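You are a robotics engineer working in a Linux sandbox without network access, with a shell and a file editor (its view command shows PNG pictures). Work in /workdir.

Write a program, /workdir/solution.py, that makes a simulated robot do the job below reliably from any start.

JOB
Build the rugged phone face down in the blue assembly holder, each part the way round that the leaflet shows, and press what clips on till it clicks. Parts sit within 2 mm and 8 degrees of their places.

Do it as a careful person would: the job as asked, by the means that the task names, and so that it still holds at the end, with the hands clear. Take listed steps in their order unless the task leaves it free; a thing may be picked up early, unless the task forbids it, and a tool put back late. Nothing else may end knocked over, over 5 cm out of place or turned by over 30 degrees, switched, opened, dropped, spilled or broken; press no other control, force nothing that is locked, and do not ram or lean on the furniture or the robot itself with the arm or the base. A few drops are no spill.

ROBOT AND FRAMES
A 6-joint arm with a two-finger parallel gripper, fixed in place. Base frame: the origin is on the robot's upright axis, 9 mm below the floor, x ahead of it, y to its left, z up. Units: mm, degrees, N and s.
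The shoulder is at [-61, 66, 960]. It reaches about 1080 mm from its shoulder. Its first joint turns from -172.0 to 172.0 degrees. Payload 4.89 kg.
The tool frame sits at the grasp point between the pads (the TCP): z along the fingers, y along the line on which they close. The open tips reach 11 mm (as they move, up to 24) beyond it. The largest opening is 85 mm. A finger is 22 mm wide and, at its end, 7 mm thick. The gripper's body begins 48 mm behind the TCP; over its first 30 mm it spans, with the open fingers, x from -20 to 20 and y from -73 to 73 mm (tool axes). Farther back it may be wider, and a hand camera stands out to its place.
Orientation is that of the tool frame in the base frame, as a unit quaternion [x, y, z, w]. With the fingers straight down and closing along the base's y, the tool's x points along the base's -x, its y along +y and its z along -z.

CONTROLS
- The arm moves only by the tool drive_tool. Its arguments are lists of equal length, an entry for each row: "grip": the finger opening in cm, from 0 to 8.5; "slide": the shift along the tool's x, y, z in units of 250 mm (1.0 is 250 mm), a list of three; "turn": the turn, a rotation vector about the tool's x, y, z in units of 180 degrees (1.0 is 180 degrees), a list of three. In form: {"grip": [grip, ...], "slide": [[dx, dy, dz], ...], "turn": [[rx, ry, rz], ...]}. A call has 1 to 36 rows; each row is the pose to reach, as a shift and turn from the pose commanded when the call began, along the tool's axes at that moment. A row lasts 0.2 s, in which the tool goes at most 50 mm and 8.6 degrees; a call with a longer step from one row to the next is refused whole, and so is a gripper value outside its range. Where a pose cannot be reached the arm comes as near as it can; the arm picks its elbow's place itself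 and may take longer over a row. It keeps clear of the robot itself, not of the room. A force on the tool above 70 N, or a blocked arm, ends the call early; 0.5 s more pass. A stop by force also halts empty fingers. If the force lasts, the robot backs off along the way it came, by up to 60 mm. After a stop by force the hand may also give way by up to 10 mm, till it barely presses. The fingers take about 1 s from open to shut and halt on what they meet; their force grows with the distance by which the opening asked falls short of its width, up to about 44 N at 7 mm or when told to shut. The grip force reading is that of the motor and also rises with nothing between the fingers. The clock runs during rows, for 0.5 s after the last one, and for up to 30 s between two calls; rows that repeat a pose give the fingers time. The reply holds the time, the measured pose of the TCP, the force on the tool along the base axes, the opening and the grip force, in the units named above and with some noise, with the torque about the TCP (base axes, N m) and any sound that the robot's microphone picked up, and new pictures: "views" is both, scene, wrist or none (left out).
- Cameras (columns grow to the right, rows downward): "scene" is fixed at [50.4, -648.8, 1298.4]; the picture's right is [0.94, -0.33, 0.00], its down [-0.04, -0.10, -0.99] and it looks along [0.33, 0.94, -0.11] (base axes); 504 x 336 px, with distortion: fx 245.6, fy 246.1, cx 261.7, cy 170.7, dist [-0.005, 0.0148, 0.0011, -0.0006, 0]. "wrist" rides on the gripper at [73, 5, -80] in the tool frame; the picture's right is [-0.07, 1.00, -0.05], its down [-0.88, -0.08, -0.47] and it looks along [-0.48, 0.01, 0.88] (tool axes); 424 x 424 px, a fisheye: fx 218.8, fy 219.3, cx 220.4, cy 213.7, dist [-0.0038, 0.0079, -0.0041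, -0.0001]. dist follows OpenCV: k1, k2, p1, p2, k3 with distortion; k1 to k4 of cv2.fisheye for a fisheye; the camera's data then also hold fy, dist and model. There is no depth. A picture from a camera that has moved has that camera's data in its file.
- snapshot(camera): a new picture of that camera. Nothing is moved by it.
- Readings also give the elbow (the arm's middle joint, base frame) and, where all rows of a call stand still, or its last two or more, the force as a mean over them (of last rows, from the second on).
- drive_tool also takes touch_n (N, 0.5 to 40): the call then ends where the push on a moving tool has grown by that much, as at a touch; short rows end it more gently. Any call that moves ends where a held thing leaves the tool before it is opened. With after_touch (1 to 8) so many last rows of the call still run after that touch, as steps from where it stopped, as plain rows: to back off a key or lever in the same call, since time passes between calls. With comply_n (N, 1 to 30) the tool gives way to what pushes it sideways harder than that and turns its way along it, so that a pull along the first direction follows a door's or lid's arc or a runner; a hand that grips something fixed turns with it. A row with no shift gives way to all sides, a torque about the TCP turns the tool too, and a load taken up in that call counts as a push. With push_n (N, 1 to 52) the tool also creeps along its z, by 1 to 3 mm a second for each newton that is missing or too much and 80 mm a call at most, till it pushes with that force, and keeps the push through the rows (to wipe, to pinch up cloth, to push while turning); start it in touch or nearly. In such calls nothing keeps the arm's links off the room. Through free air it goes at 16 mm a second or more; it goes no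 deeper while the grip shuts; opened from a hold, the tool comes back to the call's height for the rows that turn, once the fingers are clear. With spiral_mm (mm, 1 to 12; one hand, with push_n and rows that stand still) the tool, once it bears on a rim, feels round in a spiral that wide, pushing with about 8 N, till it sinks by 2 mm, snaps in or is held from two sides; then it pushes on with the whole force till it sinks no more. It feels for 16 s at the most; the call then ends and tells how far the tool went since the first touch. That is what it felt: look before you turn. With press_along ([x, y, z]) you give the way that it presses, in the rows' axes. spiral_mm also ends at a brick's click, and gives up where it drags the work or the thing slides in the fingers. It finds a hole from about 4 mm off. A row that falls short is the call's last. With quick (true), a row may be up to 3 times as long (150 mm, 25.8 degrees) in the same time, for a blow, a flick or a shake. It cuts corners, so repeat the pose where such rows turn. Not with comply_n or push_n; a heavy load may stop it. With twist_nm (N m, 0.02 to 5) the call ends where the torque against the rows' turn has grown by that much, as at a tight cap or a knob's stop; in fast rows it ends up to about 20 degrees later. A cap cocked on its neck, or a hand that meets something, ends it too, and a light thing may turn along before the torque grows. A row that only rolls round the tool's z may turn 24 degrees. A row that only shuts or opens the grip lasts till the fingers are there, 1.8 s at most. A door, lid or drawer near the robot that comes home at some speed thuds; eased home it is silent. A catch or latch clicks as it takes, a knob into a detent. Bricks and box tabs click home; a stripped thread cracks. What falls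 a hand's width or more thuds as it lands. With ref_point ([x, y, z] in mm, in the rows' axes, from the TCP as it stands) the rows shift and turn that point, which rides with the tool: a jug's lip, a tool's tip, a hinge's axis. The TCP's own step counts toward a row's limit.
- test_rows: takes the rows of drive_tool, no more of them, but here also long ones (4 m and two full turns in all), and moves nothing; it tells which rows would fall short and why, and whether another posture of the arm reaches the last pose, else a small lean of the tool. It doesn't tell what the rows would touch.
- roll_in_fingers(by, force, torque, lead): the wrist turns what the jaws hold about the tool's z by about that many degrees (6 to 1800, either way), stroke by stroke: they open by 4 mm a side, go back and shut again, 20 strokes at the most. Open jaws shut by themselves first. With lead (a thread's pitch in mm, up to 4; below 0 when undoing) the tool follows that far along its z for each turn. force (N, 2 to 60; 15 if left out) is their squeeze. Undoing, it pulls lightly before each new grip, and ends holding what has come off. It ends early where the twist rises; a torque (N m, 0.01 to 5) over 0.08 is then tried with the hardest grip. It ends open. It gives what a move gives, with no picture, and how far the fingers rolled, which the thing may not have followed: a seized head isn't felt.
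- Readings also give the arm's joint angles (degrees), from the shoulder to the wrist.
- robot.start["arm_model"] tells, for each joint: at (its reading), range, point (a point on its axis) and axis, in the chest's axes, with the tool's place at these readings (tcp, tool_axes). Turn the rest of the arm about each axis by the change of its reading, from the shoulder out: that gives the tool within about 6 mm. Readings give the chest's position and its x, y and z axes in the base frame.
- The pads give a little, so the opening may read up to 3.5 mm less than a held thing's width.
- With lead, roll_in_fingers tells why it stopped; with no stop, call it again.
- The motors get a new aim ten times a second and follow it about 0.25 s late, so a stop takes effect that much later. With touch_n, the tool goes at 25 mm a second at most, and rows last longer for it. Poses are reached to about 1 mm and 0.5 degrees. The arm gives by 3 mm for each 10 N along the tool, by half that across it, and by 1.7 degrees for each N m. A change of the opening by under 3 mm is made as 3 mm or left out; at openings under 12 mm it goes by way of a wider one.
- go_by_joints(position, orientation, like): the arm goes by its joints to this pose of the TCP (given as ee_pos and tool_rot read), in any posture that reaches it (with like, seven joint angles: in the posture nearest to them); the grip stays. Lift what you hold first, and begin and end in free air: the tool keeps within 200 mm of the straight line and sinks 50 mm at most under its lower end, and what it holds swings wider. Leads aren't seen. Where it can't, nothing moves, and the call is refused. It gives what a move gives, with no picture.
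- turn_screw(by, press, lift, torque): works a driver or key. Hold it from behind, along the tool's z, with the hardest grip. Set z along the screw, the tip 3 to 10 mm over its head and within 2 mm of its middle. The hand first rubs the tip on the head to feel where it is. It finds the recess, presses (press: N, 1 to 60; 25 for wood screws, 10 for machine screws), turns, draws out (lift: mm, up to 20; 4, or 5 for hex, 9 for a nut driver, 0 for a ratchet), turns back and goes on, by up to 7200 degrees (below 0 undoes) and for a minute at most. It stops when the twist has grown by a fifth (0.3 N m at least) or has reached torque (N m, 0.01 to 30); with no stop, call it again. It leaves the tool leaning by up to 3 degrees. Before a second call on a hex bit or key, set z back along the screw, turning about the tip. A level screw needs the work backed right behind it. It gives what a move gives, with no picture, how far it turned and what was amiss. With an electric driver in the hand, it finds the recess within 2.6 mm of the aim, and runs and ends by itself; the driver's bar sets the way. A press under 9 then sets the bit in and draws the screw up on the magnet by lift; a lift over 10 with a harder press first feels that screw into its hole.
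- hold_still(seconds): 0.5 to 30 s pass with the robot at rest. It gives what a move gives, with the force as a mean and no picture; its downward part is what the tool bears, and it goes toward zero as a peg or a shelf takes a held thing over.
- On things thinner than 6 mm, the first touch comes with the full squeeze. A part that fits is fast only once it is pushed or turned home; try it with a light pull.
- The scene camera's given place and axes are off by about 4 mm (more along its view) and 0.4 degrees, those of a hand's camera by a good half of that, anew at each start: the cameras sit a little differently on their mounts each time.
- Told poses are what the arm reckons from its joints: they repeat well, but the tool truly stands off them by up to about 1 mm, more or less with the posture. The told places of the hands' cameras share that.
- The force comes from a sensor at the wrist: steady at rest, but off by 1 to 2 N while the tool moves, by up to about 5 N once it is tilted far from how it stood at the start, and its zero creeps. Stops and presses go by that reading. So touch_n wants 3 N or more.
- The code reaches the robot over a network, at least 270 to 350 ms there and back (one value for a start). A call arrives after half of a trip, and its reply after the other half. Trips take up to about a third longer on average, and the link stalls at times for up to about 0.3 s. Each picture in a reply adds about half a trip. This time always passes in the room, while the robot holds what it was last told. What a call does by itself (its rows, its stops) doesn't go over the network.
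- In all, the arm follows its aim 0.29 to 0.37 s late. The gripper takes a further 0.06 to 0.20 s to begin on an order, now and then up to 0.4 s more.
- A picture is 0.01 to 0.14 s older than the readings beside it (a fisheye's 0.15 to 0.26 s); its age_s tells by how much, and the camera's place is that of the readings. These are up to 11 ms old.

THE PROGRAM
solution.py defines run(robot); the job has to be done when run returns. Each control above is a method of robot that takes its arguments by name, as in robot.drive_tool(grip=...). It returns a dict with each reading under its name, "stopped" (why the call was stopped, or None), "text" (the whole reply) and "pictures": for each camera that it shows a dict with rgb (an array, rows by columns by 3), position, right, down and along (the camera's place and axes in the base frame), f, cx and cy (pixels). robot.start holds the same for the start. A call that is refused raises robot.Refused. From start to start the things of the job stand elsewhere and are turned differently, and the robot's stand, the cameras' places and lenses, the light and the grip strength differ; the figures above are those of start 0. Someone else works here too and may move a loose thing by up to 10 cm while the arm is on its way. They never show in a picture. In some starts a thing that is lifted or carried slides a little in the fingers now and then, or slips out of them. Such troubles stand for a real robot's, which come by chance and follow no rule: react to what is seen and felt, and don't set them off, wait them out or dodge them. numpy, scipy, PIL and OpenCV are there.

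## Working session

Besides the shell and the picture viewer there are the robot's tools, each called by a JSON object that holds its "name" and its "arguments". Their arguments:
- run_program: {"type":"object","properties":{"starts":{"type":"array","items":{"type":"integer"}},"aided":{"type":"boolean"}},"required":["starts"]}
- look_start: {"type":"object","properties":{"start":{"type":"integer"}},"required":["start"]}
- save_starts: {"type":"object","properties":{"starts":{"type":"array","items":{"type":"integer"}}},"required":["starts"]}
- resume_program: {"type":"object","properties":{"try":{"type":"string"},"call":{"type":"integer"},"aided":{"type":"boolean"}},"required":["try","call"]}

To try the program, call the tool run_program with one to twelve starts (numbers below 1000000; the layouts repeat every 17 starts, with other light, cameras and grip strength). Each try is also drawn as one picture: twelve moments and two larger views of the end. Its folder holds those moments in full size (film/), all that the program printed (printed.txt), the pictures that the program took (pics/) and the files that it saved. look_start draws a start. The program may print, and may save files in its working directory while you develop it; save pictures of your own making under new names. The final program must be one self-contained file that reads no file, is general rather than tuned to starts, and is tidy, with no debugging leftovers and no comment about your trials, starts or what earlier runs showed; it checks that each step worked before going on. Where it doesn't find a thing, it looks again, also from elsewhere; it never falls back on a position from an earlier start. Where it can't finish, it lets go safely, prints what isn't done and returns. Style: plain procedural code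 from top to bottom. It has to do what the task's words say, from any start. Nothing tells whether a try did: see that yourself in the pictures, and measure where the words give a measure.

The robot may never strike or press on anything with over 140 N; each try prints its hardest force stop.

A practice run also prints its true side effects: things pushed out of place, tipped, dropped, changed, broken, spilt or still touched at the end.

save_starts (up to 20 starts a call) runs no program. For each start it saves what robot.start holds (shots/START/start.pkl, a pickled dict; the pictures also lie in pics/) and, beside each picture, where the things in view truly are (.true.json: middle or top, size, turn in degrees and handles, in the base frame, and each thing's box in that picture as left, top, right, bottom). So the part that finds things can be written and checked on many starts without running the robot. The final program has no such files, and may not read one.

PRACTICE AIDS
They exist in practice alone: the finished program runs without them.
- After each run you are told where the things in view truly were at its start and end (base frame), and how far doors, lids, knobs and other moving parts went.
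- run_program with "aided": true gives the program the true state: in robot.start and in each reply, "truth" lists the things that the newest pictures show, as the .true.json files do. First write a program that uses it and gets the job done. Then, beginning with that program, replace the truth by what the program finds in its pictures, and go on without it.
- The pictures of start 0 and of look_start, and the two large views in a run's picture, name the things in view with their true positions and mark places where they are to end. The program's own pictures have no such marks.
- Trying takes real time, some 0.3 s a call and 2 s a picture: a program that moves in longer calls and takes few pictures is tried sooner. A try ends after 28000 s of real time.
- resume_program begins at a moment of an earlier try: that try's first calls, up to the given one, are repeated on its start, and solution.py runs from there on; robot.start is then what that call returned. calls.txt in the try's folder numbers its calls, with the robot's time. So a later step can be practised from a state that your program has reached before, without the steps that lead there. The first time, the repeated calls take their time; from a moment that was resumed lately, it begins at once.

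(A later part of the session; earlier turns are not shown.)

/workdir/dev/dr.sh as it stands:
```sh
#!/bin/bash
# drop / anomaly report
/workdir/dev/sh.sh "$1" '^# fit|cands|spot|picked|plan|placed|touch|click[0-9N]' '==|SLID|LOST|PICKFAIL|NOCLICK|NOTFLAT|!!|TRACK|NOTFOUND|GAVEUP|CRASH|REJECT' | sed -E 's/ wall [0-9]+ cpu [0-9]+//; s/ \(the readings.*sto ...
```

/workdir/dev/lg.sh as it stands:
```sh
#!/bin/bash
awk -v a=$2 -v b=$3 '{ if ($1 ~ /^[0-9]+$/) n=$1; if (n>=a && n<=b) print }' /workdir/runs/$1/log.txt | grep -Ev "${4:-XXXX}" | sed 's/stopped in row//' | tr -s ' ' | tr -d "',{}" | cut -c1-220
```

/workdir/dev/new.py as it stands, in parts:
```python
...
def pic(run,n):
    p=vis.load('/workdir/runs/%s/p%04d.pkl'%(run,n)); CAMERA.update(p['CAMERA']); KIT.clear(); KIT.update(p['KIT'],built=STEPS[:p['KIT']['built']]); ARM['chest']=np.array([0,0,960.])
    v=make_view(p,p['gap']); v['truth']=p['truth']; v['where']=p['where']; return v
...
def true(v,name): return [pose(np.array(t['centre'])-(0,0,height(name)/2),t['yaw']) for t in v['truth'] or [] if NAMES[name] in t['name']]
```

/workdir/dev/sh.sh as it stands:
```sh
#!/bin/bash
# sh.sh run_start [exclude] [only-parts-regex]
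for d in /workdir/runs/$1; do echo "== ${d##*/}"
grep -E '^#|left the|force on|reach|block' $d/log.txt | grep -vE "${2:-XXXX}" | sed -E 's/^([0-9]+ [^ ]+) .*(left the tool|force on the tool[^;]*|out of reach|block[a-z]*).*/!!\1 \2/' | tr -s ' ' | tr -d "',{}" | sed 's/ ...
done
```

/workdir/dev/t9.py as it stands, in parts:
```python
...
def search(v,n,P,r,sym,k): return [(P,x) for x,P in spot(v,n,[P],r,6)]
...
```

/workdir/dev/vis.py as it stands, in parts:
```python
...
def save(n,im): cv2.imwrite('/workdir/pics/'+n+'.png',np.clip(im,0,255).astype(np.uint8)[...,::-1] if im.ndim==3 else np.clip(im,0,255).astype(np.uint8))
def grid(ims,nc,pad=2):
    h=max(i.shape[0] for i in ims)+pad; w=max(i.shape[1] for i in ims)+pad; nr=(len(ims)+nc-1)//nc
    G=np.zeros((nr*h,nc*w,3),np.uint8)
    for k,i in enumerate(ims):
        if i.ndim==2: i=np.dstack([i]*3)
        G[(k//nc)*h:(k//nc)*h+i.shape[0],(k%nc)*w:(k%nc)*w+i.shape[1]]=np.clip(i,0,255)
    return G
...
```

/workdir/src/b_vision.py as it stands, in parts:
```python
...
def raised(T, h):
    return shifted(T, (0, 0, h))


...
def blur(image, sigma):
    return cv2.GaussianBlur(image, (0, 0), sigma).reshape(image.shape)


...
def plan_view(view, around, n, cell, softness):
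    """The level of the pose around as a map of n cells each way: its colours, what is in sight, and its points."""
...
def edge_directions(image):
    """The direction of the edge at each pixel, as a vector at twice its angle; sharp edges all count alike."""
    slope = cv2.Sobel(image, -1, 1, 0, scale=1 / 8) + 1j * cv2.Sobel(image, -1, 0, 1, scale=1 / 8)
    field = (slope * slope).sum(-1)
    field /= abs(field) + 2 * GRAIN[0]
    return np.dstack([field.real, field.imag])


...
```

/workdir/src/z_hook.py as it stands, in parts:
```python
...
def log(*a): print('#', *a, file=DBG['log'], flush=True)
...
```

```bash
cd /workdir/dev && ./dr.sh '033*' 1500
```

```text
== 033_start1
!!144 drop; sz ear0.36; sz top0.26; sz sid0.30; sz end0.25; @164 CH .98(13 -83 -8); sz ear0.74; sz top0.95; sz sid0.72; sz end0.00; @174 TRACK top(13 -83 -10) t0/180 err1; Rs0 -4 0; @183 ASIDE; sz ear0.47; sz top0.89; sz sid0.60; sz end0.49; @193 TRACK top(-98 203 3) t0/180 err1; @204 TIP; sz ear0.32; sz top0.69; sz sid0.79; sz end0.49; @214 TRACK side(-98 200 3) t0/90 err0; @224 TIP; sz ear0.92; sz top0.31; sz sid0.29; sz end0.12; @234 TRACK ear(-100 201 3) t0/0 err1; ear 257
!!275 drop; sz sel0.31; sz top0.27; sz sid0.22; @295 CH .96(46 -67 -8); sz sel0.86; sz top0.27; sz sid0.00; @305 TRACK selfie(47 -68 -10) t0/0 err1; Rs180 -4 0; @314 ASIDE; sz sel0.85; sz top0.13; sz sid0.11; @325 TRACK selfie(-99 202 3) t0/0 err0; selfie 345
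!!362 drop; sz mot0.35; sz top0.30; sz sid0.21; @382 CH .89(53 -110 -8); sz mot0.96; sz top0.69; sz sid0.31; @392 TRACK motor(53 -110 -3) t0/0 err1; Rs270 -0 -8; @401 ASIDE; sz mot0.93; sz top0.62; sz sid0.15; @411 TRACK motor(-100 202 3) t0/0 err1; motor 433
!!450 drop; sz por0.21; sz top0.22; sz sid0.16; @470 CH 1.00(-43 -45 4); sz por0.77; sz top0.56; sz sid0.00; @480 TRACK port(-42 -44 5) t17/22 err1; Rs0 -4 0; @497 ASIDE; sz por0.92; sz top0.32; sz sid0.28; @508 TRACK port(-98 203 3) t0/0 err0; NOTFLAT; sz por0.79; sz top0.52; sz sid0.00; @547 TRACK port(-50 10 13) t8/11 err1; Rs0 0 0; @556 ASIDE; sz por0.92; sz top0.23; sz sid0.28; @566 TRACK port(-100 202 3) t0/0 err1; NOTFLAT; sz por0.66; sz top0.45; sz sid0.00; @612 CH .99(-50 12 -2) .98(59 -18 4) .98(-13 -10 22); sz por0.28; sz top0.43; sz sid0.09; @622 TRACK top(-52 10 9) t0/12 err5; Rs90 0 0; @626 PICKFAIL; sz por0.62; sz top0.47; sz sid0.00; @644 CH .99(-50 10 -2) .98(54 33 13) .98(59 -18 4); sz por0.00; sz top0.44; sz sid0.09; @654 TRACK top(-52 10 9) t0/12 err5; Rs180 0 0; @658 PICKFAIL; sz por0.67; sz top0.47; sz sid0.00; @676 CH .99(-51 11 -5) .99(-14 -10 25) .97(4 29 13); sz por0.45; sz top0.47; sz sid0.09; @686 TRACK top(-52 10 9) t0/12 err5; Rs180 -8 0; @695 ASIDE; sz por0.92; sz top0.25; sz sid0.28; @705 TRACK port(-100 202 3) t0/0 err1; NOTFLAT; sz por0.80; sz top0.51; sz sid0.00; @744 TRACK port(-50 9 13) t7/11 err1; Rs0 0 0; @756 ASIDE; sz por0.92; sz top0.24; sz sid0.27; @766 TRACK port(-100 202 3) t0/0 err1; NOTFLAT; sz por0.82; sz top0.49; sz sid0.12; @805 TRACK port(-50 9 12) t0/2 err1; Rs270 0 0; @809 PICKFAIL; sz por0.83; sz top0.45; sz sid0.10; @819 TRACK port(-50 9 13) t0/2 err1; Rs0 0 0; !!823 retrieve/pick left the tool; @825 PICKFAIL; sz por0.77;
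!!966 drop; sz rin0.30; sz top0.21; sz sid0.15; @986 CH .92(18 -183 4); sz rin0.80; sz top0.18; sz sid0.00; @996 TRACK ringer(17 -188 -3) t0/0 err0; Rs90 -0 -4; @1005 ASIDE; sz rin0.85; sz top0.20; sz sid0.18; @1015 TRACK ringer(-100 202 3) t0/0 err1; NOTFLAT; sz rin0.00; sz top0.30; sz sid0.00; @1055 CH 1.00(-47 -15 1); sz rin0.00; sz top0.00; sz sid0.00; @1083 CH .48(-11 -156 -8) .42(45 -196 -8) .40(-22 -140 -8); sz rin0.00; sz top0.06; sz sid0.09; sz rin0.15; sz top0.11; sz sid0.21; sz rin0.16; sz top0.13; sz sid0.18; @1113 TRACK FALSE ringer on its side(41 -193 -10); GAVEUP; ringer 1113
== 033_start13
!!143 drop; sz ear0.29; sz top0.17; sz sid0.12; sz end0.27; @163 CH .97(22 -156 -2); sz ear0.92; sz top0.26; sz sid0.30; sz end0.16; @173 TRACK ear(22 -156 -4) t0/0 err1; Rs90 -0 -4; @176 PICKFAIL; sz ear0.91; sz top0.26; sz sid0.26; sz end0.16; @186 TRACK ear(22 -156 -3) t0/0 err0; Rs0 -8 0; @190 PICKFAIL; sz ear0.91; sz top0.26; sz sid0.28; sz end0.15; @200 TRACK ear(22 -156 -3) t0/0 err0; Rs180 -8 0; @203 PICKFAIL; sz ear0.91; sz top0.25; sz sid0.27; sz end0.16; @213 TRACK ear(22 -156 -3) t0/0 err0; Rs270 -0 -8; @216 PICKFAIL; sz ear0.91; sz top0.26; sz sid0.26; sz end0.16; @226 TRACK ear(22 -156 -3) t0/0 err0; Rs270 0 8; @229 PICKFAIL; sz ear0.91; sz top0.26; sz sid0.26; sz end0.16; @239 TRACK ear(22 -156 -3) t0/0 err0; Rs0 0 0; @242 PICKFAIL; sz ear0.92; sz top0.26; sz sid0.25; sz end0.16; @252 TRACK ear(22 -156 -3) t0/0 err0; Rs0 -8 0; @256 PICKFAIL; sz ear0.91; sz top0.10; sz sid0.16; sz end0.16; @266 TRACK ear(25 -156 -4) t0/0 err1; Rs90 0 4; @269 PICKFAIL; sz ear0.91; sz top0.26; sz sid0.22; sz end0.16; @279 TRACK ear(25 -156 -3) t0/0 err0; Rs90 -0 -8; @282 PICKFAIL; sz ear0.92; sz top0.07; sz sid0.27; sz end0.15; @292 TRACK ear(25 -156 -3) t0/0 err1; Rs180 -8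 0; @295 PICKFAIL; GAVEUP; ear 295
!!314 drop; sz sel0.32; sz top0.32; sz sid0.39; @334 CH .93(31 -85 -8); sz sel0.46; sz top0.62; sz sid0.85; @344 TRACK side(32 -85 -9) t0/90 err1; Rs270 0 0; @355 ASIDE; sz sel0.51; sz top0.66; sz sid0.83; @365 TRACK side(-129 201 3) t0/90 err1; @378 TIP; sz sel0.55; sz top0.91; sz sid0.63; @388 TRACK top(-128 202 4) t0/180 err1; @401 TIP; sz sel0.55; sz top0.64; sz sid0.81; @411 TRACK side(-127 198 4) t0/90 err1; @424 TIP; sz sel0.83; sz top0.12; sz sid0.08; @434 TRACK selfie(-128 202 3) t0/0 err0; selfie 453
!!473 drop; sz mot0.23; sz top0.00; sz sid0.20; @493 CH .71(25 -244 -2) .38(13 28 10); sz mot0.24; sz top0.28; sz sid0.31; sz mot0.00; sz top0.42; sz sid0.41; @531 CH .96(25 -156 -2) .91(79 -285 4) .88(61 -199 1); sz mot0.45; sz top0.17; sz sid0.23; @541 TRACK FALSE motor(27 -158 -4); GAVEUP; motor 541
!!560 drop; sz por0.86; sz top0.10; sz sid0.23; @572 TRACK port(-43 -145 -3) t0/0 err1; Rs90 -0 -8; @576 PICKFAIL; sz por0.86; sz top0.22; sz sid0.00; @586 TRACK port(-43 -145 -3) t0/0 err0; Rs0 0 0; @590 PICKFAIL; sz por0.87; sz top0.22; sz sid0.00; @600 TRACK port(-43 -145 -3) t0/0 err0; Rs90 0 4; @604 PICKFAIL; sz por0.86; sz top0.13; sz sid0.00; @614 TRACK port(-43 -145 -3) t0/0 err0; Rs0 -8 0; @618 PICKFAIL; sz por0.85; sz top0.21; sz sid0.00; @628 TRACK port(-43 -145 -4) t0/0 err1; Rs0 8 0; @637 ASIDE; sz por0.91; sz top0.39; sz sid0.28; @647 TRACK port(-129 201 3) t0/0 err1; port 677
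!!697 drop; sz rin0.28; sz top0.22; sz sid0.11; @717 CH .98(-31 -62 1) .53(24 -282 1); sz rin0.29; sz top0.27; sz sid0.77; @727 TRACK side(-32 -68 -9) t0/90 err0; Rs0 8 0; @736 ASIDE; sz rin0.47; sz top0.28; sz sid0.76; @747 TRACK side(-128 201 3) t0/90 err0; @757 TIP; sz rin0.88; sz top0.89; sz sid0.50; @767 TRACK top(-129 204 3) t0/180 err1; @777 TIP; sz rin0.45; sz top0.39; sz sid0.72; @787 TRACK side(-125 193 3) t0/90 err0; @797 TIP; sz rin0.77; sz top0.18; sz sid0.19; @807 TRACK ringer(-129 204 2) t0/0 err0; ringer 826
== 033_start4
@84 LOST; sz scr0.89; @94 TRACK screen(-142 312 3) t1/0 err1; screen 117
!!174 drop; sz ear0.35; sz top0.24; sz sid0.17; sz end0.27; @194 CH .99(-10 -123 -5); sz ear0.94; sz top0.23; sz sid0.23; sz end0.22; @204 TRACK ear(-11 -123 -4) t0/0 err1; Rs90 0 0; @214 ASIDE; sz ear0.93; sz top0.37; sz sid0.28; sz end0.20; @224 TRACK ear(-136 226 3) t0/0 err2; !!236 place/carry/travel left the tool; @238 LOST; sz ear-.12; sz top0.00; sz sid0.00; sz end0.18; @256 CH .99(-53 85 -8); sz ear0.56; sz top0.96; sz sid0.76; sz end0.00; @266 TRACK FALSE ear on its top(-54 87 -10); GAVEUP; ear 266
!!285 drop; sz sel0.00; sz top0.26; sz sid0.22; @305 CH .89(-34 -189 -8); sz sel0.82; sz top0.13; sz sid0.08; @315 TRACK selfie(-35 -188 -3) t0/0 err2; Rs0 -8 0; @324 ASIDE; sz sel0.86; sz top0.11; sz sid0.09; @334 TRACK selfie(-137 226 3) t0/0 err1; RUB .8; RUB 1.4; selfie 361
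!!379 drop; sz mot0.33; sz top0.29; sz sid0.10; @399 CH .79(-15 -87 -8); sz mot0.00; sz top0.00; sz sid0.31; @427 CH .81(-13 -87 -8) .66(-37 -181 -8); sz mot0.48; sz top0.08; sz sid0.00; @437 TRACK motor(-15 -87 -5) t55/49 err2; Rs90 0 8; @456 ASIDE; sz mot0.32; sz top0.00; sz sid0.55; @474 CH .45(-95 -199 -8) .44(-96 -187 1) .40(-154 -253 1); sz mot0.18; sz top0.19; sz sid0.00; sz mot0.19; sz top0.26; sz sid0.27; sz mot0.00; sz top0.00; sz sid0.15; @522 CH .63(-37 -181 -8) .45(-52 -222 -5) .32(-154 -256 -8); sz mot0.22; sz top0.21; sz sid0.23; sz mot0.39; sz top0.29; sz sid0.00; sz mot0.21; sz top0.18; sz sid0.14; @552 TRACK FALSE motor(-48 -227 0); GAVEUP; motor 552
!!569 drop; sz por0.89; sz top0.16; sz sid0.41; @581 TRACK port(-81 -103 2) t24/23 err2; Rs0 -4 0; @593 ASIDE; sz por0.91; sz top0.24; sz sid0.15; @603 TRACK port(-137 226 13) t0/0 err2; Rs90 0 4; @613 ASIDE; sz por0.16; sz top0.09; sz sid0.27; @631 CH .69(-81 -98 -5); sz por0.18; sz top0.09; sz sid0.00; @659 CH .64(-37 -181 -8) .64(-73 -110 -8) .42(-51 -222 -5); sz por0.20; sz top0.11; sz sid0.20; sz por0.22; sz top0.23; sz sid0.27; sz por0.19; sz top0.04; sz sid0.08; @689 TRACK FALSE port on its side(-69 -116 -11); GAVEUP; port 689
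!!706 drop; sz rin0.34; sz top0.23; sz sid0.22; @726 CH .99(-51 -82 -5) .60(-43 -267 1); sz rin0.59; sz top0.10; sz sid0.00; @736 TRACK ringer(-52 -79 -7) t18/17 err2; Rs90 0 8; @745 ASIDE; sz rin0.56; sz top0.15; sz sid0.31; @763 CH .62(-43 -267 1) .42(18 -32 1) .42(-28 -31 -8); sz rin0.07; sz top0.03; sz sid0.00; sz rin0.47; sz top0.47; sz sid0.00; @783 TRACK FALSE ringer(8 -36 3); GAVEUP; ringer 783
== 033_start8
!!148 drop; sz ear0.30; sz top0.06; sz sid0.30; sz end0.00; @168 CH .96(-24 -182 -8); sz ear0.91; sz top0.00; sz sid0.24; sz end0.00; @178 TRACK ear(-25 -182 -5) t0/0 err1; Rs0 0 0; @190 ASIDE; sz ear0.92; sz top0.23; sz sid0.25; sz end0.18; @200 TRACK ear(-91 225 3) t0/0 err1; !!209 place/carry/travel left the tool; @211 LOST; sz ear0; sz top0.00; sz sid0.25; sz end0.08; @229 CH .97(63 -1 7) .58(-71 -23 -8) .50(2 -41 22); sz ear0.85; sz top0.29; sz sid0.24; sz end0.21; @239 TRACK ear(61 -1 9) t0/0 err1; Rs180 0 0; @257 ASIDE; sz ear0.92; sz top0.26; sz sid0.26; sz end0.15; @267 TRACK ear(-91 226 3) t0/0 err1; ear 288
!!305 drop; sz sel0.27; sz top0.28; sz sid0.19; @325 CH .90(33 -2 10); sz sel0.44; sz top0.91; sz sid0.62; @335 TRACK top(32 -1 7) t0/180 err1; Rs90 0 0; @344 ASIDE; sz sel0.46; sz top0.92; sz sid0.64; @354 TRACK top(-91 226 3) t0/180 err1; @364 TIP; sz sel0.35; sz top0.60; sz sid0.78; @374 TRACK side(-91 222 3) t0/90 err0; @385 TIP; sz sel0.86; sz top0.13; sz sid0.07; @395 TRACK selfie(-91 225 2) t0/0 err1; selfie 419
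!!438 drop; sz mot0.32; sz top0.26; sz sid0.17; @458 CH .90(2 -50 1); sz mot0.91; sz top0.74; sz sid0.42; @468 TRACK motor(2 -50 -0) t0/0 err1; Rs90 -0 -8; @477 ASIDE; sz mot0.93; sz top0.52; sz sid0.19; @487 TRACK motor(-91 225 3) t0/0 err1; motor 509
!!527 drop; sz por0.25; sz top0.24; sz sid0.16; @547 CH 1.00(-47 -65 -8) .55(-54 -128 -5); sz por0.42; sz top0.76; sz sid0.00; @557 TRACK top(-46 -64 -10) t0/165 err1; Rs270 -0 -8; @561 PICKFAIL; sz por0.44; sz top0.74; sz sid0.00; @571 TRACK top(-47 -64 -10) t0/165 err1; Rs90 0 0; @575 PICKFAIL; sz por0.41; sz top0.75; sz sid0.00; @585 TRACK top(-47 -64 -10) t0/165 err1; Rs180 8 -0; @589 PICKFAIL; sz por0.42; sz top0.74; sz sid0.00; @599 TRACK top(-46 -64 -10) t0/165 err1; Rs270 -0 -8; @603 PICKFAIL; sz por0.42; sz top0.75; sz sid0.00; @613 TRACK top(-46 -64 -10) t0/165 err1; Rs90 -0 -4; @617 PICKFAIL; sz por0.41; sz top0.74; sz sid0.00; @627 TRACK top(-47 -65 -10) t0/165 err1; Rs180 -8 0; @631 PICKFAIL; sz por0.44; sz top0.75; sz sid0.00; @641 TRACK top(-47 -64 -10) t0/165 err1; Rs180 8 -0; @645 PICKFAIL; sz por0.44; sz top0.74; sz sid0.00; @655 TRACK top(-47 -64 -10) t0/165 err1; Rs270 -0 -8; @659 PICKFAIL; sz por0.43; sz top0.73; sz sid0.00; @669 TRACK top(-47 -65 -10) t0/165 err1; Rs90 -0 -8; @673 PICKFAIL; sz por0.44; sz top0.75; sz sid0.00; @683 TRACK top(-46 -64 -10) t0/165 err1; Rs180 -4 0; @687 PICKFAIL; GAVEUP; port 687
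!!704 drop; sz rin0.28; sz top0.26; sz sid0.18; @724 CH .97(-82 -209 -8); sz rin0.00; sz top0.29; sz sid0.26; @752 CH .99(-51 -69 -8) .99(-80 -207 -5) .57(-89 -289 -8); sz rin0.32; sz top0.21; sz sid0.00; sz rin0.43; sz top0.28; sz sid0.18; @772 TRACK ringer(-84 -202 4) t47/46 err1; Rs0 -8 0; @776 PICKFAIL; sz rin0.21; sz top0.31; sz sid0.13; @794 CH .98(-79 -209 -8); sz rin0.40; sz top0.24; sz sid0.12; @804 TRACK ringer(-82 -203 3) t40/40 err1; Rs0 0 0; @813 ASIDE; sz rin0.77; sz top0.17; sz sid0.11; @823 TRACK ringer(-91 226 3) t0/0 err1; ringer 846
```

```bash
cd /workdir/dev && ./lg.sh 033_start1 508 540 '^# sz' | cut -c1-200; cat t24.py t25.py sp.py tr.py
```

```text
508 retrieve/track_down/survey/look_down PIC
# fit1(0.10 0.32 0.00 y-1.0) q0.83
# fit1(2.05 0.32 0.00 y26.2) q0.83
# fit1(1.68 -1.21 0.00 y-18.9) q0.83
# fit1(0.13 1.48 0.00 y-21.3) q0.21
# fit1(-1.96 2.17 0.00 y12.8) q0.22
# fit1(-3.32 -2.52 0.00 y7.7) q0.27
# fit1(-1.65 1.26 0.00 y-17.6) q0.40
# fit1(0.16 1.88 0.00 y-2.2) q0.17
# fit1(2.27 -1.36 0.00 y16.9) q0.20
# fit5(0.02 -0.17 0.40 y0.0) q0.93
# fit5(-0.02 -0.03 -0.13 y0.3) q0.88
# fit5(-0.10 -0.01 0.09 y0.8) q0.34
# fit5(0.02 -0.01 0.01 y0.0) q0.88
# fit5(-0.16 -0.08 0.23 y0.6) q0.34
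# fit1(-0.22 -0.25 0.00 y0.9) q0.39
# fit1(2.36 -3.47 0.00 y6.9) q0.34
# fit1(1.68 -1.14 0.00 y-17.4) q0.39
# fit1(0.47 -1.08 0.00 y0.5) q0.16
# fit1(1.33 2.21 0.00 y2.8) q0.22
# fit5(-0.02 -0.10 -1.46 y0.0) q0.35
# fit5(0.02 0.01 -0.78 y-0.2) q0.30
# fit5(0.26 -0.23 -0.02 y0.5) q0.31
# fit1(-0.33 0.55 0.00 y6.8) q0.41
# fit1(1.01 1.87 0.00 y7.1) q0.41
# fit1(1.17 -2.38 0.00 y13.7) q0.20
# fit1(1.33 1.04 0.00 y-23.5) q0.27
# fit1(-0.78 -2.39 0.00 y39.3) q0.30
# fit5(0.40 -0.79 -2.30 y-0.0) q0.38
# fit5(0.16 -0.38 0.59 y-3.1) q0.22
# fit5(-4.70 -0.58 1.40 y-8.7) q0.19
# @508 TRACK port(-98 203 3) t0/0 err0
509 retrieve/inspect/look_over/travel 1117.5 [594.8 629.3 806.9] F [0.1 0.0 -0.7] gap 85.0 85.2 0.0 
510 retrieve/inspect/look_over/travel 1119.0 [594.0 631.5 807.2] F [0.1 0.08 -0.89] gap 85.0 85.2 0.0 
511 retrieve/inspect/look_over PIC
# spot 0.85
# fit1(-0.54 -0.27 0.00 y-1.0) q0.90
# fit1(-3.22 0.32 0.00 y-0.9) q0.51
512 retrieve/inspect 1122.7 [633.3 652.1 788.0] F [-0.04 0.35 -0.74] gap 40.7 40.3 0.1 
513 retrieve/inspect PIC
# fit1(0.12 0.01 0.00 y0.0) q0.85
# fit2(0.03 0.02 0.00 y-0.2) q0.87
# @513 plan (633.9 652.3 750.1 y26.0) s0 l0
514 pick 1124.8 touch_n: 4 [633.9 652.6 784.0] F [-0.12 0.28 -0.94] gap 22.7 22.3 0.1 
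515 pick 1126.8 touch_n: 4 [634.1 652.4 774.3] F [-0.3 0.2 -0.6] gap 22.7 22.3 0.1 
516 pick 1129.0 [634.2 652.3 774.6] F [0.09 -0.06 -0.53] gap 9.7 15.6 38.8 
517 pick 1130.5 [634.0 652.4 786.0] F [-0.1 0.1 -1.1] gap 9.7 15.6 38.6 
# picked gap 15.6
518 place/carry/travel 1135.5 [681.9 455.5 785.8] F [-0.33 0.29 -0.05] gap 9.7 15.6 38.7 
519 place PIC
# fit1(-0.20 -0.14 0.00 y0.0) q0.37
# fit1(-1.42 0.52 0.00 y-1.2) q0.61
520 place/settle 1138.8 [683.0 458.6 786.4] F [0.5 -1.2 3.5] gap 9.7 15.6 38.4 
521 place/settle 1140.6 [680.8 459.1 786.1] F [-2.0 -0.7 7.3] gap 9.7 15.6 38.4 
522 place/settle 1142.2 [681.7 458.0 785.9] F [-4.5 -0.8 12.1] gap 9.7 15.6 38.2 
523 place/settle 1143.8 [681.8 458.8 785.9] F [-6.2 -2.0 15.8] gap 9.7 15.6 38.0 
524 place/settle 1145.4 [681.7 458.8 785.8] F [-6.8 -2.4 20.2] gap 9.7 15.6 38.1 
525 place/settle 1147.0 [681.7 458.8 785.7] F [-8.1 -3.0 23.8] gap 9.7 15.6 38.2 
526 place/settle 1148.6 [681.8 458.9 785.6] F [-9.3 -4.3 27.7] gap 9.7 15.6 38.5 
527 place/settle 1150.2 [681.9 458.9 785.6] F [-9.8 -4.4 29.7] gap 9.7 15.6 38.8 
528 place/settle 1151.8 [681.9 458.9 785.5] F [-11.4 -5.4 33.9] gap 9.7 15.6 38.6 
529 place/settle 1153.5 [681.8 458.9 785.5] F [-9.2 -3.2 35.1] gap 9.7 15.6 38.2 
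530 place 1155.0 touch_n: 3 [682.2 458.8 785.9] F [-0.9 0.3 3.2] gap 9.7 15.6 38.7 4: TOUCH
531 place 1157.0 push_n: 1.5 [682.6 457.9 786.1] F [-0.2 0.11 1.91] gap 9.7 15.6 38.3 
532 place/let_go 1158.8 [682.9 457.9 785.7] F [0.9 0.25 1.39] gap 19.7 19.7 0.0 
533 place/let_go 1160.4 [682.9 457.6 800.2] F [0.2 0.3 -0.8] gap 19.7 19.7 0.1 
# @533 placed
534 seated/lies_flat 1162.4 [679.9 461.2 793.4] F [-0.23 0.19 -0.48] gap 0.0 0.0 48.2 
535 seated/lies_flat/touch 1163.6 [678.7 461.3 789.8] F [1.1 -0.1 2.9] gap 0.0 0.0 48.1 
536 seated/lies_flat/touch 1164.9 touch_n: 3 [678.6 461.3 789.7] F [0.5 0.1 1.2] gap 0.0 0.0 48.1 2: TOUCH
# touch 5.74
537 seated/lies_flat 1166.3 [678.5 461.3 801.0] F [-0.3 0.0 -0.7] gap 0.0 0.0 48.1 
# NOTFLAT
538 retrieve/track_down/survey/look_down 1173.5 [681.5 385.4 806.8] F [-0.4 0.4 -0.5] gap 85.0 84.7 0.0 
539 retrieve/track_down/survey/look_down PIC
540 retrieve/track_down/survey/look_down 1175.8 [631.3 385.6 806.6] F [0.2 0.1 -0.3] gap 85.0 84.7 0.1 
from new import *
ims=[]
for a in sys.argv[1:]:
    run,n=a.split(':'); v=pic(run,int(n)); ims.append(vis.label(cv2.resize(np.clip(v['rgb'],0,255),(530,530),interpolation=cv2.INTER_CUBIC),a))
vis.save('a',vis.grid(ims,3))
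from new import *
ims=[]; name=sys.argv[1]
for a in sys.argv[2:]:
    run,n=a.split(':'); v=pic(run,int(n)); T=true(v,name)
    P=min(T,key=lambda P:apart(P,eye(v))) if T else at_height(hand(v)@pose((45,0,0)),KIT['holder'][2,3]+3)
    s,P=spot(v,name,[P],3 if T else 12)[0]; print(a,bool(T),'%.2f'%s,{r:round(float(spot(v,r,[P],3)[0][0]),2) for r in ('wide','large','bumper','motor','ear','guard')},'q%.2f'%fit_either_way([v],name,P,SLIDE)[1])
    ims.append(vis.label(overlay(v,[],P[:3,3],40,260,1),a))
vis.save('a',vis.grid(ims,6))
import vis, sys, glob, cv2, numpy as np
# sp.py run size crop n1 n2 ... : crops about the fingertips
d='/workdir/runs/'+sys.argv[1]; size=int(sys.argv[2]); c=int(sys.argv[3]); ims=[]
for n in sys.argv[4:]:
    p=vis.load(d+'/p%04d.pkl'%int(n)); uv=vis.project(p,p['at'][:3,3]+p['at'][:3,2]*24)
    if c>=424: uv=(212,212)
    im=cv2.getRectSubPix(p['rgb'],(c,c),tuple(float(round(u))+.5 for u in uv))[::-1,::-1]
    ims.append(vis.label(255*(cv2.resize(im,(size,size),interpolation=cv2.INTER_CUBIC)/255.)**.75,n))
vis.save('a',vis.grid(ims,max(1,min(len(ims),1600//size))))
from new import *
# tr.py run name : true pose history of a thing
last={}
for n in pics(sys.argv[1]):
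    p=vis.load('/workdir/runs/%s/p%04d.pkl'%(sys.argv[1],n))
    for t in p['truth'] or []:
        if any(k in t['name'] for k in sys.argv[2:]):
            s=(t['centre'],t['yaw'],t['tilt'])
            if s not in last.setdefault(t['name'],[]): last[t['name']].append(s); print(n,p['where'],STEPS[p['KIT']['built']].name,t['name'],str(s).replace('.0',''))
```

```bash
cd /workdir/dev && python3 tr.py 033_start1 'mid frame' holder 'screen' | head -20; ./lg.sh 033_start1 481 497 '^# (sz|fit)' | cut -c1-200; python3 t24.py 033_start1:472 033_start1:519 033_start1:539 033_start13:165 033_start13:495 033_start8:549
```

```text
2 find_holder/look_down screen touch screen module ([614, 736, 752], -78, 0)
2 find_holder/look_down screen metal mid frame ([631, 652, 753], -78, 0)
85 place screen touch screen module ([732, 450, 757], -85, 0)
95 inspect/look_over frame touch screen module ([732, 450, 749], -85, 0)
105 place frame metal mid frame ([732, 450, 762], -85, 1)
128 survey/look_down ear touch screen module ([731, 450, 749], -85, 0)
128 survey/look_down ear metal mid frame ([731, 450, 754], -85, 0)
259 survey/look_down selfie metal mid frame ([732, 450, 754], -85, 0)
500 retrieve/track_down/survey/look_down port touch screen module ([732, 451, 753], -87, 4)
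500 retrieve/track_down/survey/look_down port metal mid frame ([732, 451, 758], -86, 4)
519 place port touch screen module ([732, 451, 753], -86, 7)
519 place port metal mid frame ([732, 451, 757], -86, 7)
539 retrieve/track_down/survey/look_down port touch screen module ([731, 455, 753], -83, 7)
539 retrieve/track_down/survey/look_down port metal mid frame ([731, 455, 757], -83, 7)
558 retrieve/track_down/survey/look_down port metal mid frame ([731, 454, 757], -83, 7)
596 retrieve/track_down/survey/look_down port touch screen module ([731, 456, 753], -83, 7)
736 retrieve/track_down/survey/look_down port touch screen module ([731, 454, 753], -84, 7)
736 retrieve/track_down/survey/look_down port metal mid frame ([731, 454, 757], -84, 7)
777 place port touch screen module ([732, 454, 753], -84, 7)
777 place port metal mid frame ([732, 454, 757], -84, 7)
481 retrieve/pick/travel 1042.4 [688.5 402.5 801.9] F [-1.24 -0.57 -0.76] gap 22.7 23.3 0.0 
482 retrieve/pick 1044.5 touch_n: 4 [688.7 402.3 784.9] F [-0.59 -0.57 -0.28] gap 22.7 23.3 0.0 
483 retrieve/pick 1046.5 touch_n: 4 [688.8 402.6 776.7] F [-1.6 -0.5 3.4] gap 22.7 23.3 0.1 
484 retrieve/pick/settle 1048.1 [689.0 402.6 776.4] F [-2.5 -1.5 7.1] gap 22.7 23.3 0.8 
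485 retrieve/pick/settle 1049.9 [689.2 402.7 776.4] F [-2.3 -1.2 7.6] gap 22.7 23.3 0.8 
486 retrieve/pick/settle 1051.5 [689.1 402.2 776.2] F [-2.5 -1.0 9.1] gap 22.7 23.3 0.7 
487 retrieve/pick/settle 1053.1 [689.5 402.3 776.3] F [-3.1 -1.8 11.2] gap 22.7 23.3 1.3 
488 retrieve/pick/settle 1054.7 [689.2 402.3 776.2] F [-2.3 -2.1 13.5] gap 22.7 23.3 1.8 
489 retrieve/pick/settle 1056.3 [689.1 402.3 776.0] F [-3.3 -2.3 16.1] gap 22.7 23.5 1.5 
490 retrieve/pick/settle 1057.9 [689.0 402.2 775.9] F [-3.9 -2.7 18.0] gap 22.7 23.5 2.2 
491 retrieve/pick/settle 1059.7 [688.9 401.2 775.0] F [-5.8 -5.9 16.9] gap 22.7 21.6 5.7 
492 retrieve/pick 1062.3 [686.1 400.8 775.5] F [-12.45 -7.29 19.64] gap 9.7 16.1 35.1 
493 retrieve/pick 1063.7 [686.1 401.2 776.9] F [-7.2 -4.6 -1.6] gap 9.7 15.6 35.1 
# picked gap 15.6
494 retrieve/put_aside/carry/travel 1068.8 [631.5 651.7 784.1] F [-0.04 0.15 -0.56] gap 9.7 15.6 34.6 
495 retrieve/put_aside 1072.3 touch_n: 3 [630.4 650.4 775.5] F [0.3 0.3 -0.9] gap 9.7 15.6 34.5 13: TOUCH
496 retrieve/put_aside/let_go 1074.3 [629.9 650.7 775.3] F [0.02 0.35 -0.7] gap 19.7 19.7 0.0 
497 retrieve/put_aside/let_go 1075.9 [629.9 650.5 790.2] F [-0.1 0.4 -1.1] gap 19.7 19.7 0.1 
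# @497 ASIDE
```

View /workdir/pics/a.png

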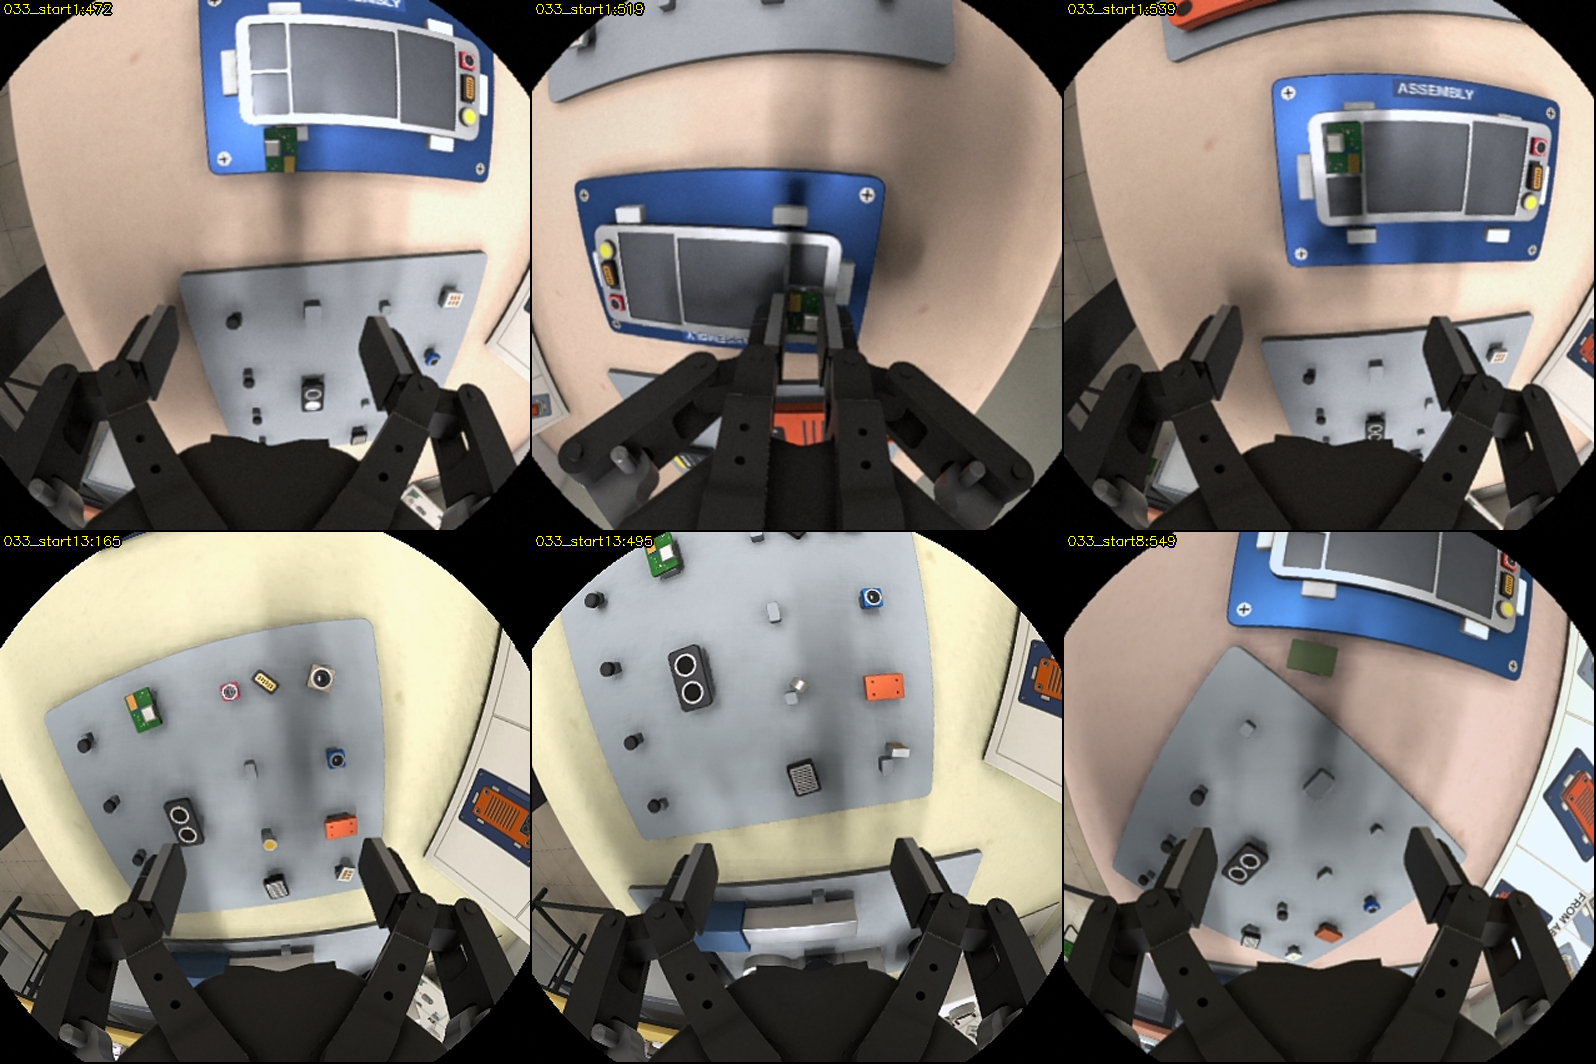

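```bash
cd /workdir/dev && for r in "033_start13 174 176" "033_start13 187 190" "033_start13 240 242" "033_start13 573 576" "033_start8 558 561" "033_start8 572 575" "033_start8 586 589"; do ./lg.sh $r '^# (sz|fit)' | cut -c1-200; echo; done; grep -h '# holder' ../runs/033*/log.txt; python3 tr.py 033_start13 'ear' 'module b' | head -12;  python3 tr.py 033_start8 'port' 'module b' | head -12
```

```text
174 retrieve/pick/travel 344.2 [783.5 241.7 803.9] F [0.07 0.21 0.34] gap 21.1 21.2 0.0 
175 retrieve/pick 346.3 touch_n: 4 [783.2 241.5 782.1] F [-1.95 -0.31 2.63] gap 21.1 21.2 0.0 3: TOUCH
176 retrieve/pick 348.1 [783.6 241.9 812.0] F [0.5 0.3 0.0] gap 21.1 21.2 0.1 
# @176 PICKFAIL

187 retrieve/pick/travel 375.4 [787.2 233.7 803.7] F [0.28 0.04 0.21] gap 14.5 14.4 0.0 
188 retrieve/pick 377.8 touch_n: 4 [787.2 232.8 780.0] F [-1.23 -0.82 2.01] gap 14.5 14.4 0.1 
189 retrieve/pick 379.2 touch_n: 4 [786.3 232.4 778.3] F [-1.6 -0.7 1.2] gap 14.5 14.4 0.1 3: TOUCH
190 retrieve/pick 381.0 [787.3 233.4 808.3] F [-0.2 0.4 0.2] gap 14.5 14.4 0.2 
# @190 PICKFAIL

240 retrieve/pick/travel 502.0 [781.2 238.9 804.3] F [0.12 -0.21 0.37] gap 14.5 14.8 0.1 
241 retrieve/pick 504.2 touch_n: 4 [781.5 238.6 782.2] F [0.56 0.35 3.66] gap 14.5 14.8 0.1 3: TOUCH
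242 retrieve/pick 506.0 [781.5 238.5 812.2] F [0.0 -0.1 0.1] gap 14.5 14.8 0.0 
# @242 PICKFAIL

573 retrieve/pick/travel 1194.9 [723.3 253.2 803.7] F [0.31 0.18 0.33] gap 29.6 30.0 0.1 
574 retrieve/pick 1197.3 touch_n: 4 [723.2 253.0 777.9] F [0.46 0.47 0.52] gap 29.6 30.0 0.0 
575 retrieve/pick 1199.0 touch_n: 4 [723.4 253.0 776.1] F [0.3 0.6 1.4] gap 29.6 30.0 0.3 4: TOUCH
576 retrieve/pick 1200.8 [723.3 253.0 805.7] F [0.2 0.6 0.0] gap 29.6 30.0 0.0 
# @576 PICKFAIL

558 retrieve/pick/travel 1179.2 [717.8 139.6 799.5] F [0.18 -1.54 0.24] gap 30.8 30.8 0.0 
559 retrieve/pick 1181.8 touch_n: 4 [717.9 139.6 768.3] F [0.28 -0.55 0.74] gap 30.8 30.8 0.0 
560 retrieve/pick 1183.7 touch_n: 4 [717.7 139.7 763.9] F [0.5 -1.3 1.5] gap 30.8 30.8 0.1 5: TOUCH
561 retrieve/pick 1185.4 [717.9 139.2 793.9] F [0.5 -1.0 -0.4] gap 30.8 30.8 0.1 
# @561 PICKFAIL

572 retrieve/pick/travel 1220.5 [719.4 147.1 799.4] F [0.26 -1.44 0.24] gap 30.8 30.5 0.1 
573 retrieve/pick 1223.1 touch_n: 4 [719.3 146.9 768.8] F [0.37 -0.91 0.73] gap 30.8 30.5 0.0 
574 retrieve/pick 1225.0 touch_n: 4 [719.4 146.8 763.8] F [0.2 -0.7 1.3] gap 30.8 30.5 0.8 6: TOUCH
575 retrieve/pick 1226.8 [719.8 146.7 794.0] F [-0.2 -0.6 0.0] gap 30.8 30.5 0.2 
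# @575 PICKFAIL

586 retrieve/pick/travel 1259.9 [727.1 145.7 800.2] F [0.26 -1.46 0.18] gap 22.9 22.7 0.0 
587 retrieve/pick 1262.5 touch_n: 4 [727.1 145.5 768.7] F [0.0 -1.11 1.64] gap 22.9 22.7 0.0 
588 retrieve/pick 1264.0 touch_n: 4 [727.1 145.5 768.7] F [0.4 -1.2 1.1] gap 22.9 22.7 0.8 3: TOUCH
589 retrieve/pick 1265.8 [727.2 145.5 798.9] F [0.2 -0.5 -0.4] gap 22.9 22.7 0.1 
# @589 PICKFAIL

# holder (732.2 449.6 747.1 y-84.9) s0.981 STATE holder 30 wall 40 cpu 11
# holder (759.5 394.4 748.6 y-84.0) s0.944 STATE holder 30 wall 35 cpu 8
# holder (703.6 358.7 741.6 y-89.1) s0.992 STATE holder 30 wall 39 cpu 11
# holder (765.9 211.4 744.5 y-94.9) s0.993 STATE holder 30 wall 36 cpu 8
2 find_holder/look_down screen module board ([751, 161, 746], -80, 0)
4 find_holder/look_down screen ear speaker ([772, 188, 755], 99, 0)
147 retrieve/track_down/survey/look_down ear ear speaker ([781, 238, 748], 140, 0)
258 retrieve/track_down/survey/look_down ear ear speaker ([784, 238, 748], 138, 0)
297 survey/look_down selfie module board ([753, 161, 746], -81, 0)
2 find_holder/look_down screen green port board ([722, 75, 750], 26, 0)
2 find_holder/look_down screen module board ([695, 4, 741], -131, 0)
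531 retrieve/track_down/survey/look_down port green port board ([720, 147, 738], 169, 165)
```

```bash
cd /workdir/dev && for r in "033_start4 78 84" "033_start4 229 237" "033_start8 204 210" "033_start4 588 603" "033_start4 438 456"; do ./lg.sh $r '^# (sz|fit)|look_down' | cut -c1-250; echo; done; grep -h '# touch' ../runs/033_start4/log.txt | head -4
```

```text
78 inspect PIC
# @78 plan (561.1 670.9 744.9 y-86.4) s-90 l0
79 pick 152.2 touch_n: 4 [561.1 670.6 774.7] F [0.03 -0.02 0.23] gap 64.5 64.8 0.0 
80 pick 154.4 touch_n: 4 [561.3 670.7 764.5] F [-0.1 0.6 0.8] gap 64.5 64.8 0.1 
81 pick 156.5 [561.3 670.7 764.6] F [-0.09 0.46 1.1] gap 51.5 57.2 32.4 
82 pick 158.0 [561.1 670.7 776.2] F [0.5 -0.7 0.0] gap 51.5 50.8 0.8 
# picked gap 50.8
83 place/let_go 159.8 [561.0 670.7 776.0] F [0.41 -0.49 -0.11] gap 61.5 61.6 0.0 
84 place/let_go 161.4 [561.1 670.8 791.2] F [-0.5 -0.1 0.4] gap 61.5 61.6 0.1 
# @84 LOST

229 pick 498.9 touch_n: 4 [569.8 585.7 780.9] F [0.23 1.12 0.55] gap 14.9 14.9 0.1 
230 pick 500.9 touch_n: 4 [569.6 585.5 770.4] F [-0.2 0.6 0.7] gap 14.9 14.9 0.1 
231 pick/settle 502.7 [569.9 585.7 771.8] F [0.6 0.6 0.8] gap 14.9 14.9 0.0 
232 pick/settle 504.6 [569.7 585.7 770.7] F [-0.4 0.1 -0.1] gap 14.9 14.9 0.1 
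233 pick/settle 506.4 [570.0 585.8 771.3] F [0.3 0.7 0.8] gap 14.9 14.9 0.1 
234 pick 508.4 [570.0 585.8 771.3] F [0.22 0.77 0.99] gap 1.9 8.1 47.4 
235 pick 509.9 [570.0 585.9 783.6] F [-0.4 0.8 0.7] gap 1.9 8.1 48.1 
# picked gap 8.1
236 place/carry/travel 513.7 [727.2 399.7 786.2] F [0.3 2.1 0.8] gap 1.9 1.9 0.1 15: the held thing left the tool; the commanded pose is now the measured one
237 place/let_go 515.7 [727.4 399.7 786.1] F [0.13 1.7 0.58] gap 12.3 11.9 0.1 

204 retrieve/inspect PIC
# @204 plan (674.5 436.8 747.5 y-169.4) s0 l0
205 pick 424.9 touch_n: 4 [677.2 437.1 783.4] F [-0.18 0.07 -0.15] gap 14.9 15.1 0.0 
206 pick 426.9 touch_n: 4 [677.1 437.1 773.7] F [-0.1 0.1 -0.1] gap 14.9 15.1 0.0 
207 pick 428.9 [677.1 437.1 773.6] F [0.02 0.02 0.07] gap 1.9 8.1 41.2 
208 pick 430.2 [677.1 437.0 785.5] F [0.1 0.0 -0.9] gap 1.9 8.1 41.7 
# picked gap 8.1
209 place/carry/travel 434.7 [821.9 209.0 784.0] F [0.1 0.1 -0.5] gap 1.9 1.9 0.0 19: the held thing left the tool; the commanded pose is now the measured one
210 place/let_go 436.7 [821.8 209.1 784.1] F [0.1 0.18 -0.45] gap 12.3 11.9 0.0 

588 retrieve/pick 1233.6 [624.8 261.9 766.6] F [-2.5 -0.96 3.48] gap 9.9 15.9 33.4 
589 retrieve/pick 1235.1 [624.6 261.8 776.1] F [-1.3 -0.5 -1.6] gap 9.9 15.9 33.1 
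# picked gap 15.9
590 retrieve/put_aside/carry/travel 1240.7 [571.0 586.5 778.9] F [0.41 -0.29 -0.14] gap 9.9 15.9 32.8 
591 retrieve/put_aside 1242.6 touch_n: 3 [570.9 586.6 777.8] F [0.3 -0.2 0.7] gap 9.9 15.9 33.2 5: TOUCH
592 retrieve/put_aside/let_go 1244.5 [570.9 586.6 777.8] F [0.44 -0.28 0.38] gap 19.9 20.0 0.0 
593 retrieve/put_aside/let_go 1246.1 [570.8 586.1 792.3] F [0.4 0.0 -1.5] gap 19.9 20.0 0.1 
# @593 ASIDE
# @603 TRACK port(-137 226 13) t0/0 err2
# rescue s90 l0 at 0 4

438 retrieve/pick/travel 935.7 [687.1 256.8 797.0] F [3.96 1.0 0.36] gap 16.8 17.3 0.1 
439 retrieve/pick 938.4 touch_n: 4 [687.1 256.7 766.8] F [3.78 1.05 1.16] gap 16.8 17.3 0.0 
440 retrieve/pick 940.6 touch_n: 4 [687.2 257.0 758.3] F [3.1 2.1 4.7] gap 16.8 17.3 0.3 
441 retrieve/pick/settle 942.3 [687.3 257.1 758.0] F [2.4 2.0 8.3] gap 16.8 17.3 0.8 
442 retrieve/pick/settle 944.1 [687.3 257.1 758.0] F [2.5 1.9 8.4] gap 16.8 17.3 1.0 
443 retrieve/pick/settle 945.8 [687.4 257.0 757.8] F [1.0 2.3 13.7] gap 16.8 17.6 1.0 
444 retrieve/pick/settle 947.4 [687.6 256.6 757.8] F [1.0 2.7 16.2] gap 16.8 17.6 0.9 
445 retrieve/pick/settle 949.0 [687.4 256.5 757.7] F [4.4 4.4 18.0] gap 16.8 17.3 0.0 
446 retrieve/pick/settle 950.7 [687.4 256.5 757.7] F [3.1 2.3 20.9] gap 16.8 17.3 0.0 
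447 retrieve/pick/settle 952.3 [687.4 256.5 757.6] F [3.9 4.9 23.6] gap 16.8 17.3 0.0 
448 retrieve/pick/settle 954.2 [687.3 256.4 757.6] F [3.5 4.8 23.0] gap 16.8 17.3 0.0 
449 retrieve/pick/settle 956.0 [687.3 256.7 757.8] F [3.9 4.3 22.8] gap 16.8 17.3 0.1 
450 retrieve/pick/settle 957.7 [687.3 256.6 757.7] F [3.0 4.8 25.6] gap 16.8 17.3 0.1 
451 retrieve/pick 960.2 [684.7 257.6 757.2] F [-2.48 5.39 26.58] gap 3.8 9.7 39.3 
452 retrieve/pick 961.6 [685.5 257.0 759.5] F [3.7 1.1 -1.2] gap 3.8 9.7 39.0 
# picked gap 9.7
453 retrieve/put_aside/carry/travel 967.7 [563.8 593.3 780.0] F [0.32 0.25 -0.13] gap 3.8 9.7 38.7 
454 retrieve/put_aside 970.8 touch_n: 3 [563.6 593.3 773.1] F [0.1 0.6 1.4] gap 3.8 9.7 38.4 11: TOUCH
455 retrieve/put_aside/let_go 972.6 [563.6 593.3 773.1] F [0.24 0.38 0.43] gap 13.8 14.3 0.1 
456 retrieve/put_aside/let_go 974.2 [563.6 593.2 788.4] F [-0.2 0.3 0.0] gap 13.8 14.3 0.0 
# @456 ASIDE

# touch 0.67
# touch -0.18
# touch 0.04
# touch 0.03
```

```bash
cd /workdir/runs && python3 - <<'EOF'
import glob,re,collections
tot=collections.Counter()
for d in sorted(glob.glob('0[23]*')):
    try: L=open(d+'/log.txt').read().split('\n')
    except: continue
    ev=[]; n=0
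    for i,l in enumerate(L):
        if l.startswith('# picked'): n+=1
        if ('left the tool' in l and 'FORCED' not in l) or ('LOST' in l and not any('left the tool' in x for x in L[i-4:i])):
            nxt=next((x.split()[2] for x in L[i:] if x.startswith('# STATE')),'?')
            prv=next((x.split()[2] for x in L[i::-1] if x.startswith('# STATE')),'?')
            m=re.search(r'(\d+): the held',l)
            ev.append('%s>%s %s row%s'%(prv,nxt,l.split()[1][:12],m.group(1) if m else '-'))
    if n>5: print(d,n,ev)
EOF
```

```text
021_start1 6 ['motor>? pick row3', 'motor>? pick row3', 'motor>? pick row3']
025_start1 8 []
027_start14 20 []
027_start2 22 []
027_start7 23 []
028_start0 15 []
028_start10 21 []
028_start12 21 []
028_start13 22 []
028_start15 9 []
028_start16 21 []
028_start4 21 []
028_start5 6 []
028_start6 21 []
028_start8 7 ['port>? place/carry/ row11']
028_start9 22 []
032_start0 39 ['?>screen place/carry/ row5', 'frame>ear pick row2', 'ringer>logic pick/settle row4', 'shield>battery place/carry/ row8']
032_start11 18 []
032_start15 21 []
032_start5 21 ['ringer>? pick row3', 'ringer>? pick row1', 'ringer>? pick row1']
033_start1 25 ['motor>port retrieve/pic row2']
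033_start13 19 []
033_start4 16 ['?>screen @84 row-', 'frame>ear place/carry/ row15']
033_start8 19 ['frame>ear place/carry/ row19']
```

```bash
cd /workdir/dev && cat > t30.py <<'EOF'
from new import *
ims=[]
for run,n,name in (('033_start13',165,'ear'),('033_start8',549,'port'),('033_start13',564,'port'),('033_start8',764,'ringer')):
    vs=[pic(run,n+2*k) for k in range(5)]; P=[T for v in vs for T in true(v,name)][0]
    ev=[dict(v,rgb=np.repeat((edge_directions(blur(v['rgb'], 0.8)) ** 2).sum(-1)[...,None],3,-1)) for v in vs]
    a=np.mean([plan_view(v,raised(P,2.5),80,.5,.3)[0] for v in ev],0)
    bb=np.max([np.median([plan_view(v,raised(P,z),80,.5,.3)[0] for v in ev],0) for z in (2,7,12)],0)
    ev=[dict(v,rgb=np.sqrt(v['rgb'])) for v in ev]
    c=np.max([np.median([plan_view(v,raised(P,z),80,.5,.3)[0] for v in ev],0) for z in (2,7,12)],0)
    for im in (plan_view(vs[0],raised(P,2.5),80,.5,.3)[0],255*a,255*bb,255*c): ims.append(cv2.resize(np.float32(im[::-1]),(320,320)))
vis.save('a',vis.grid(ims,4))
EOF
python3 t30.py
```

```text
(no output)
```

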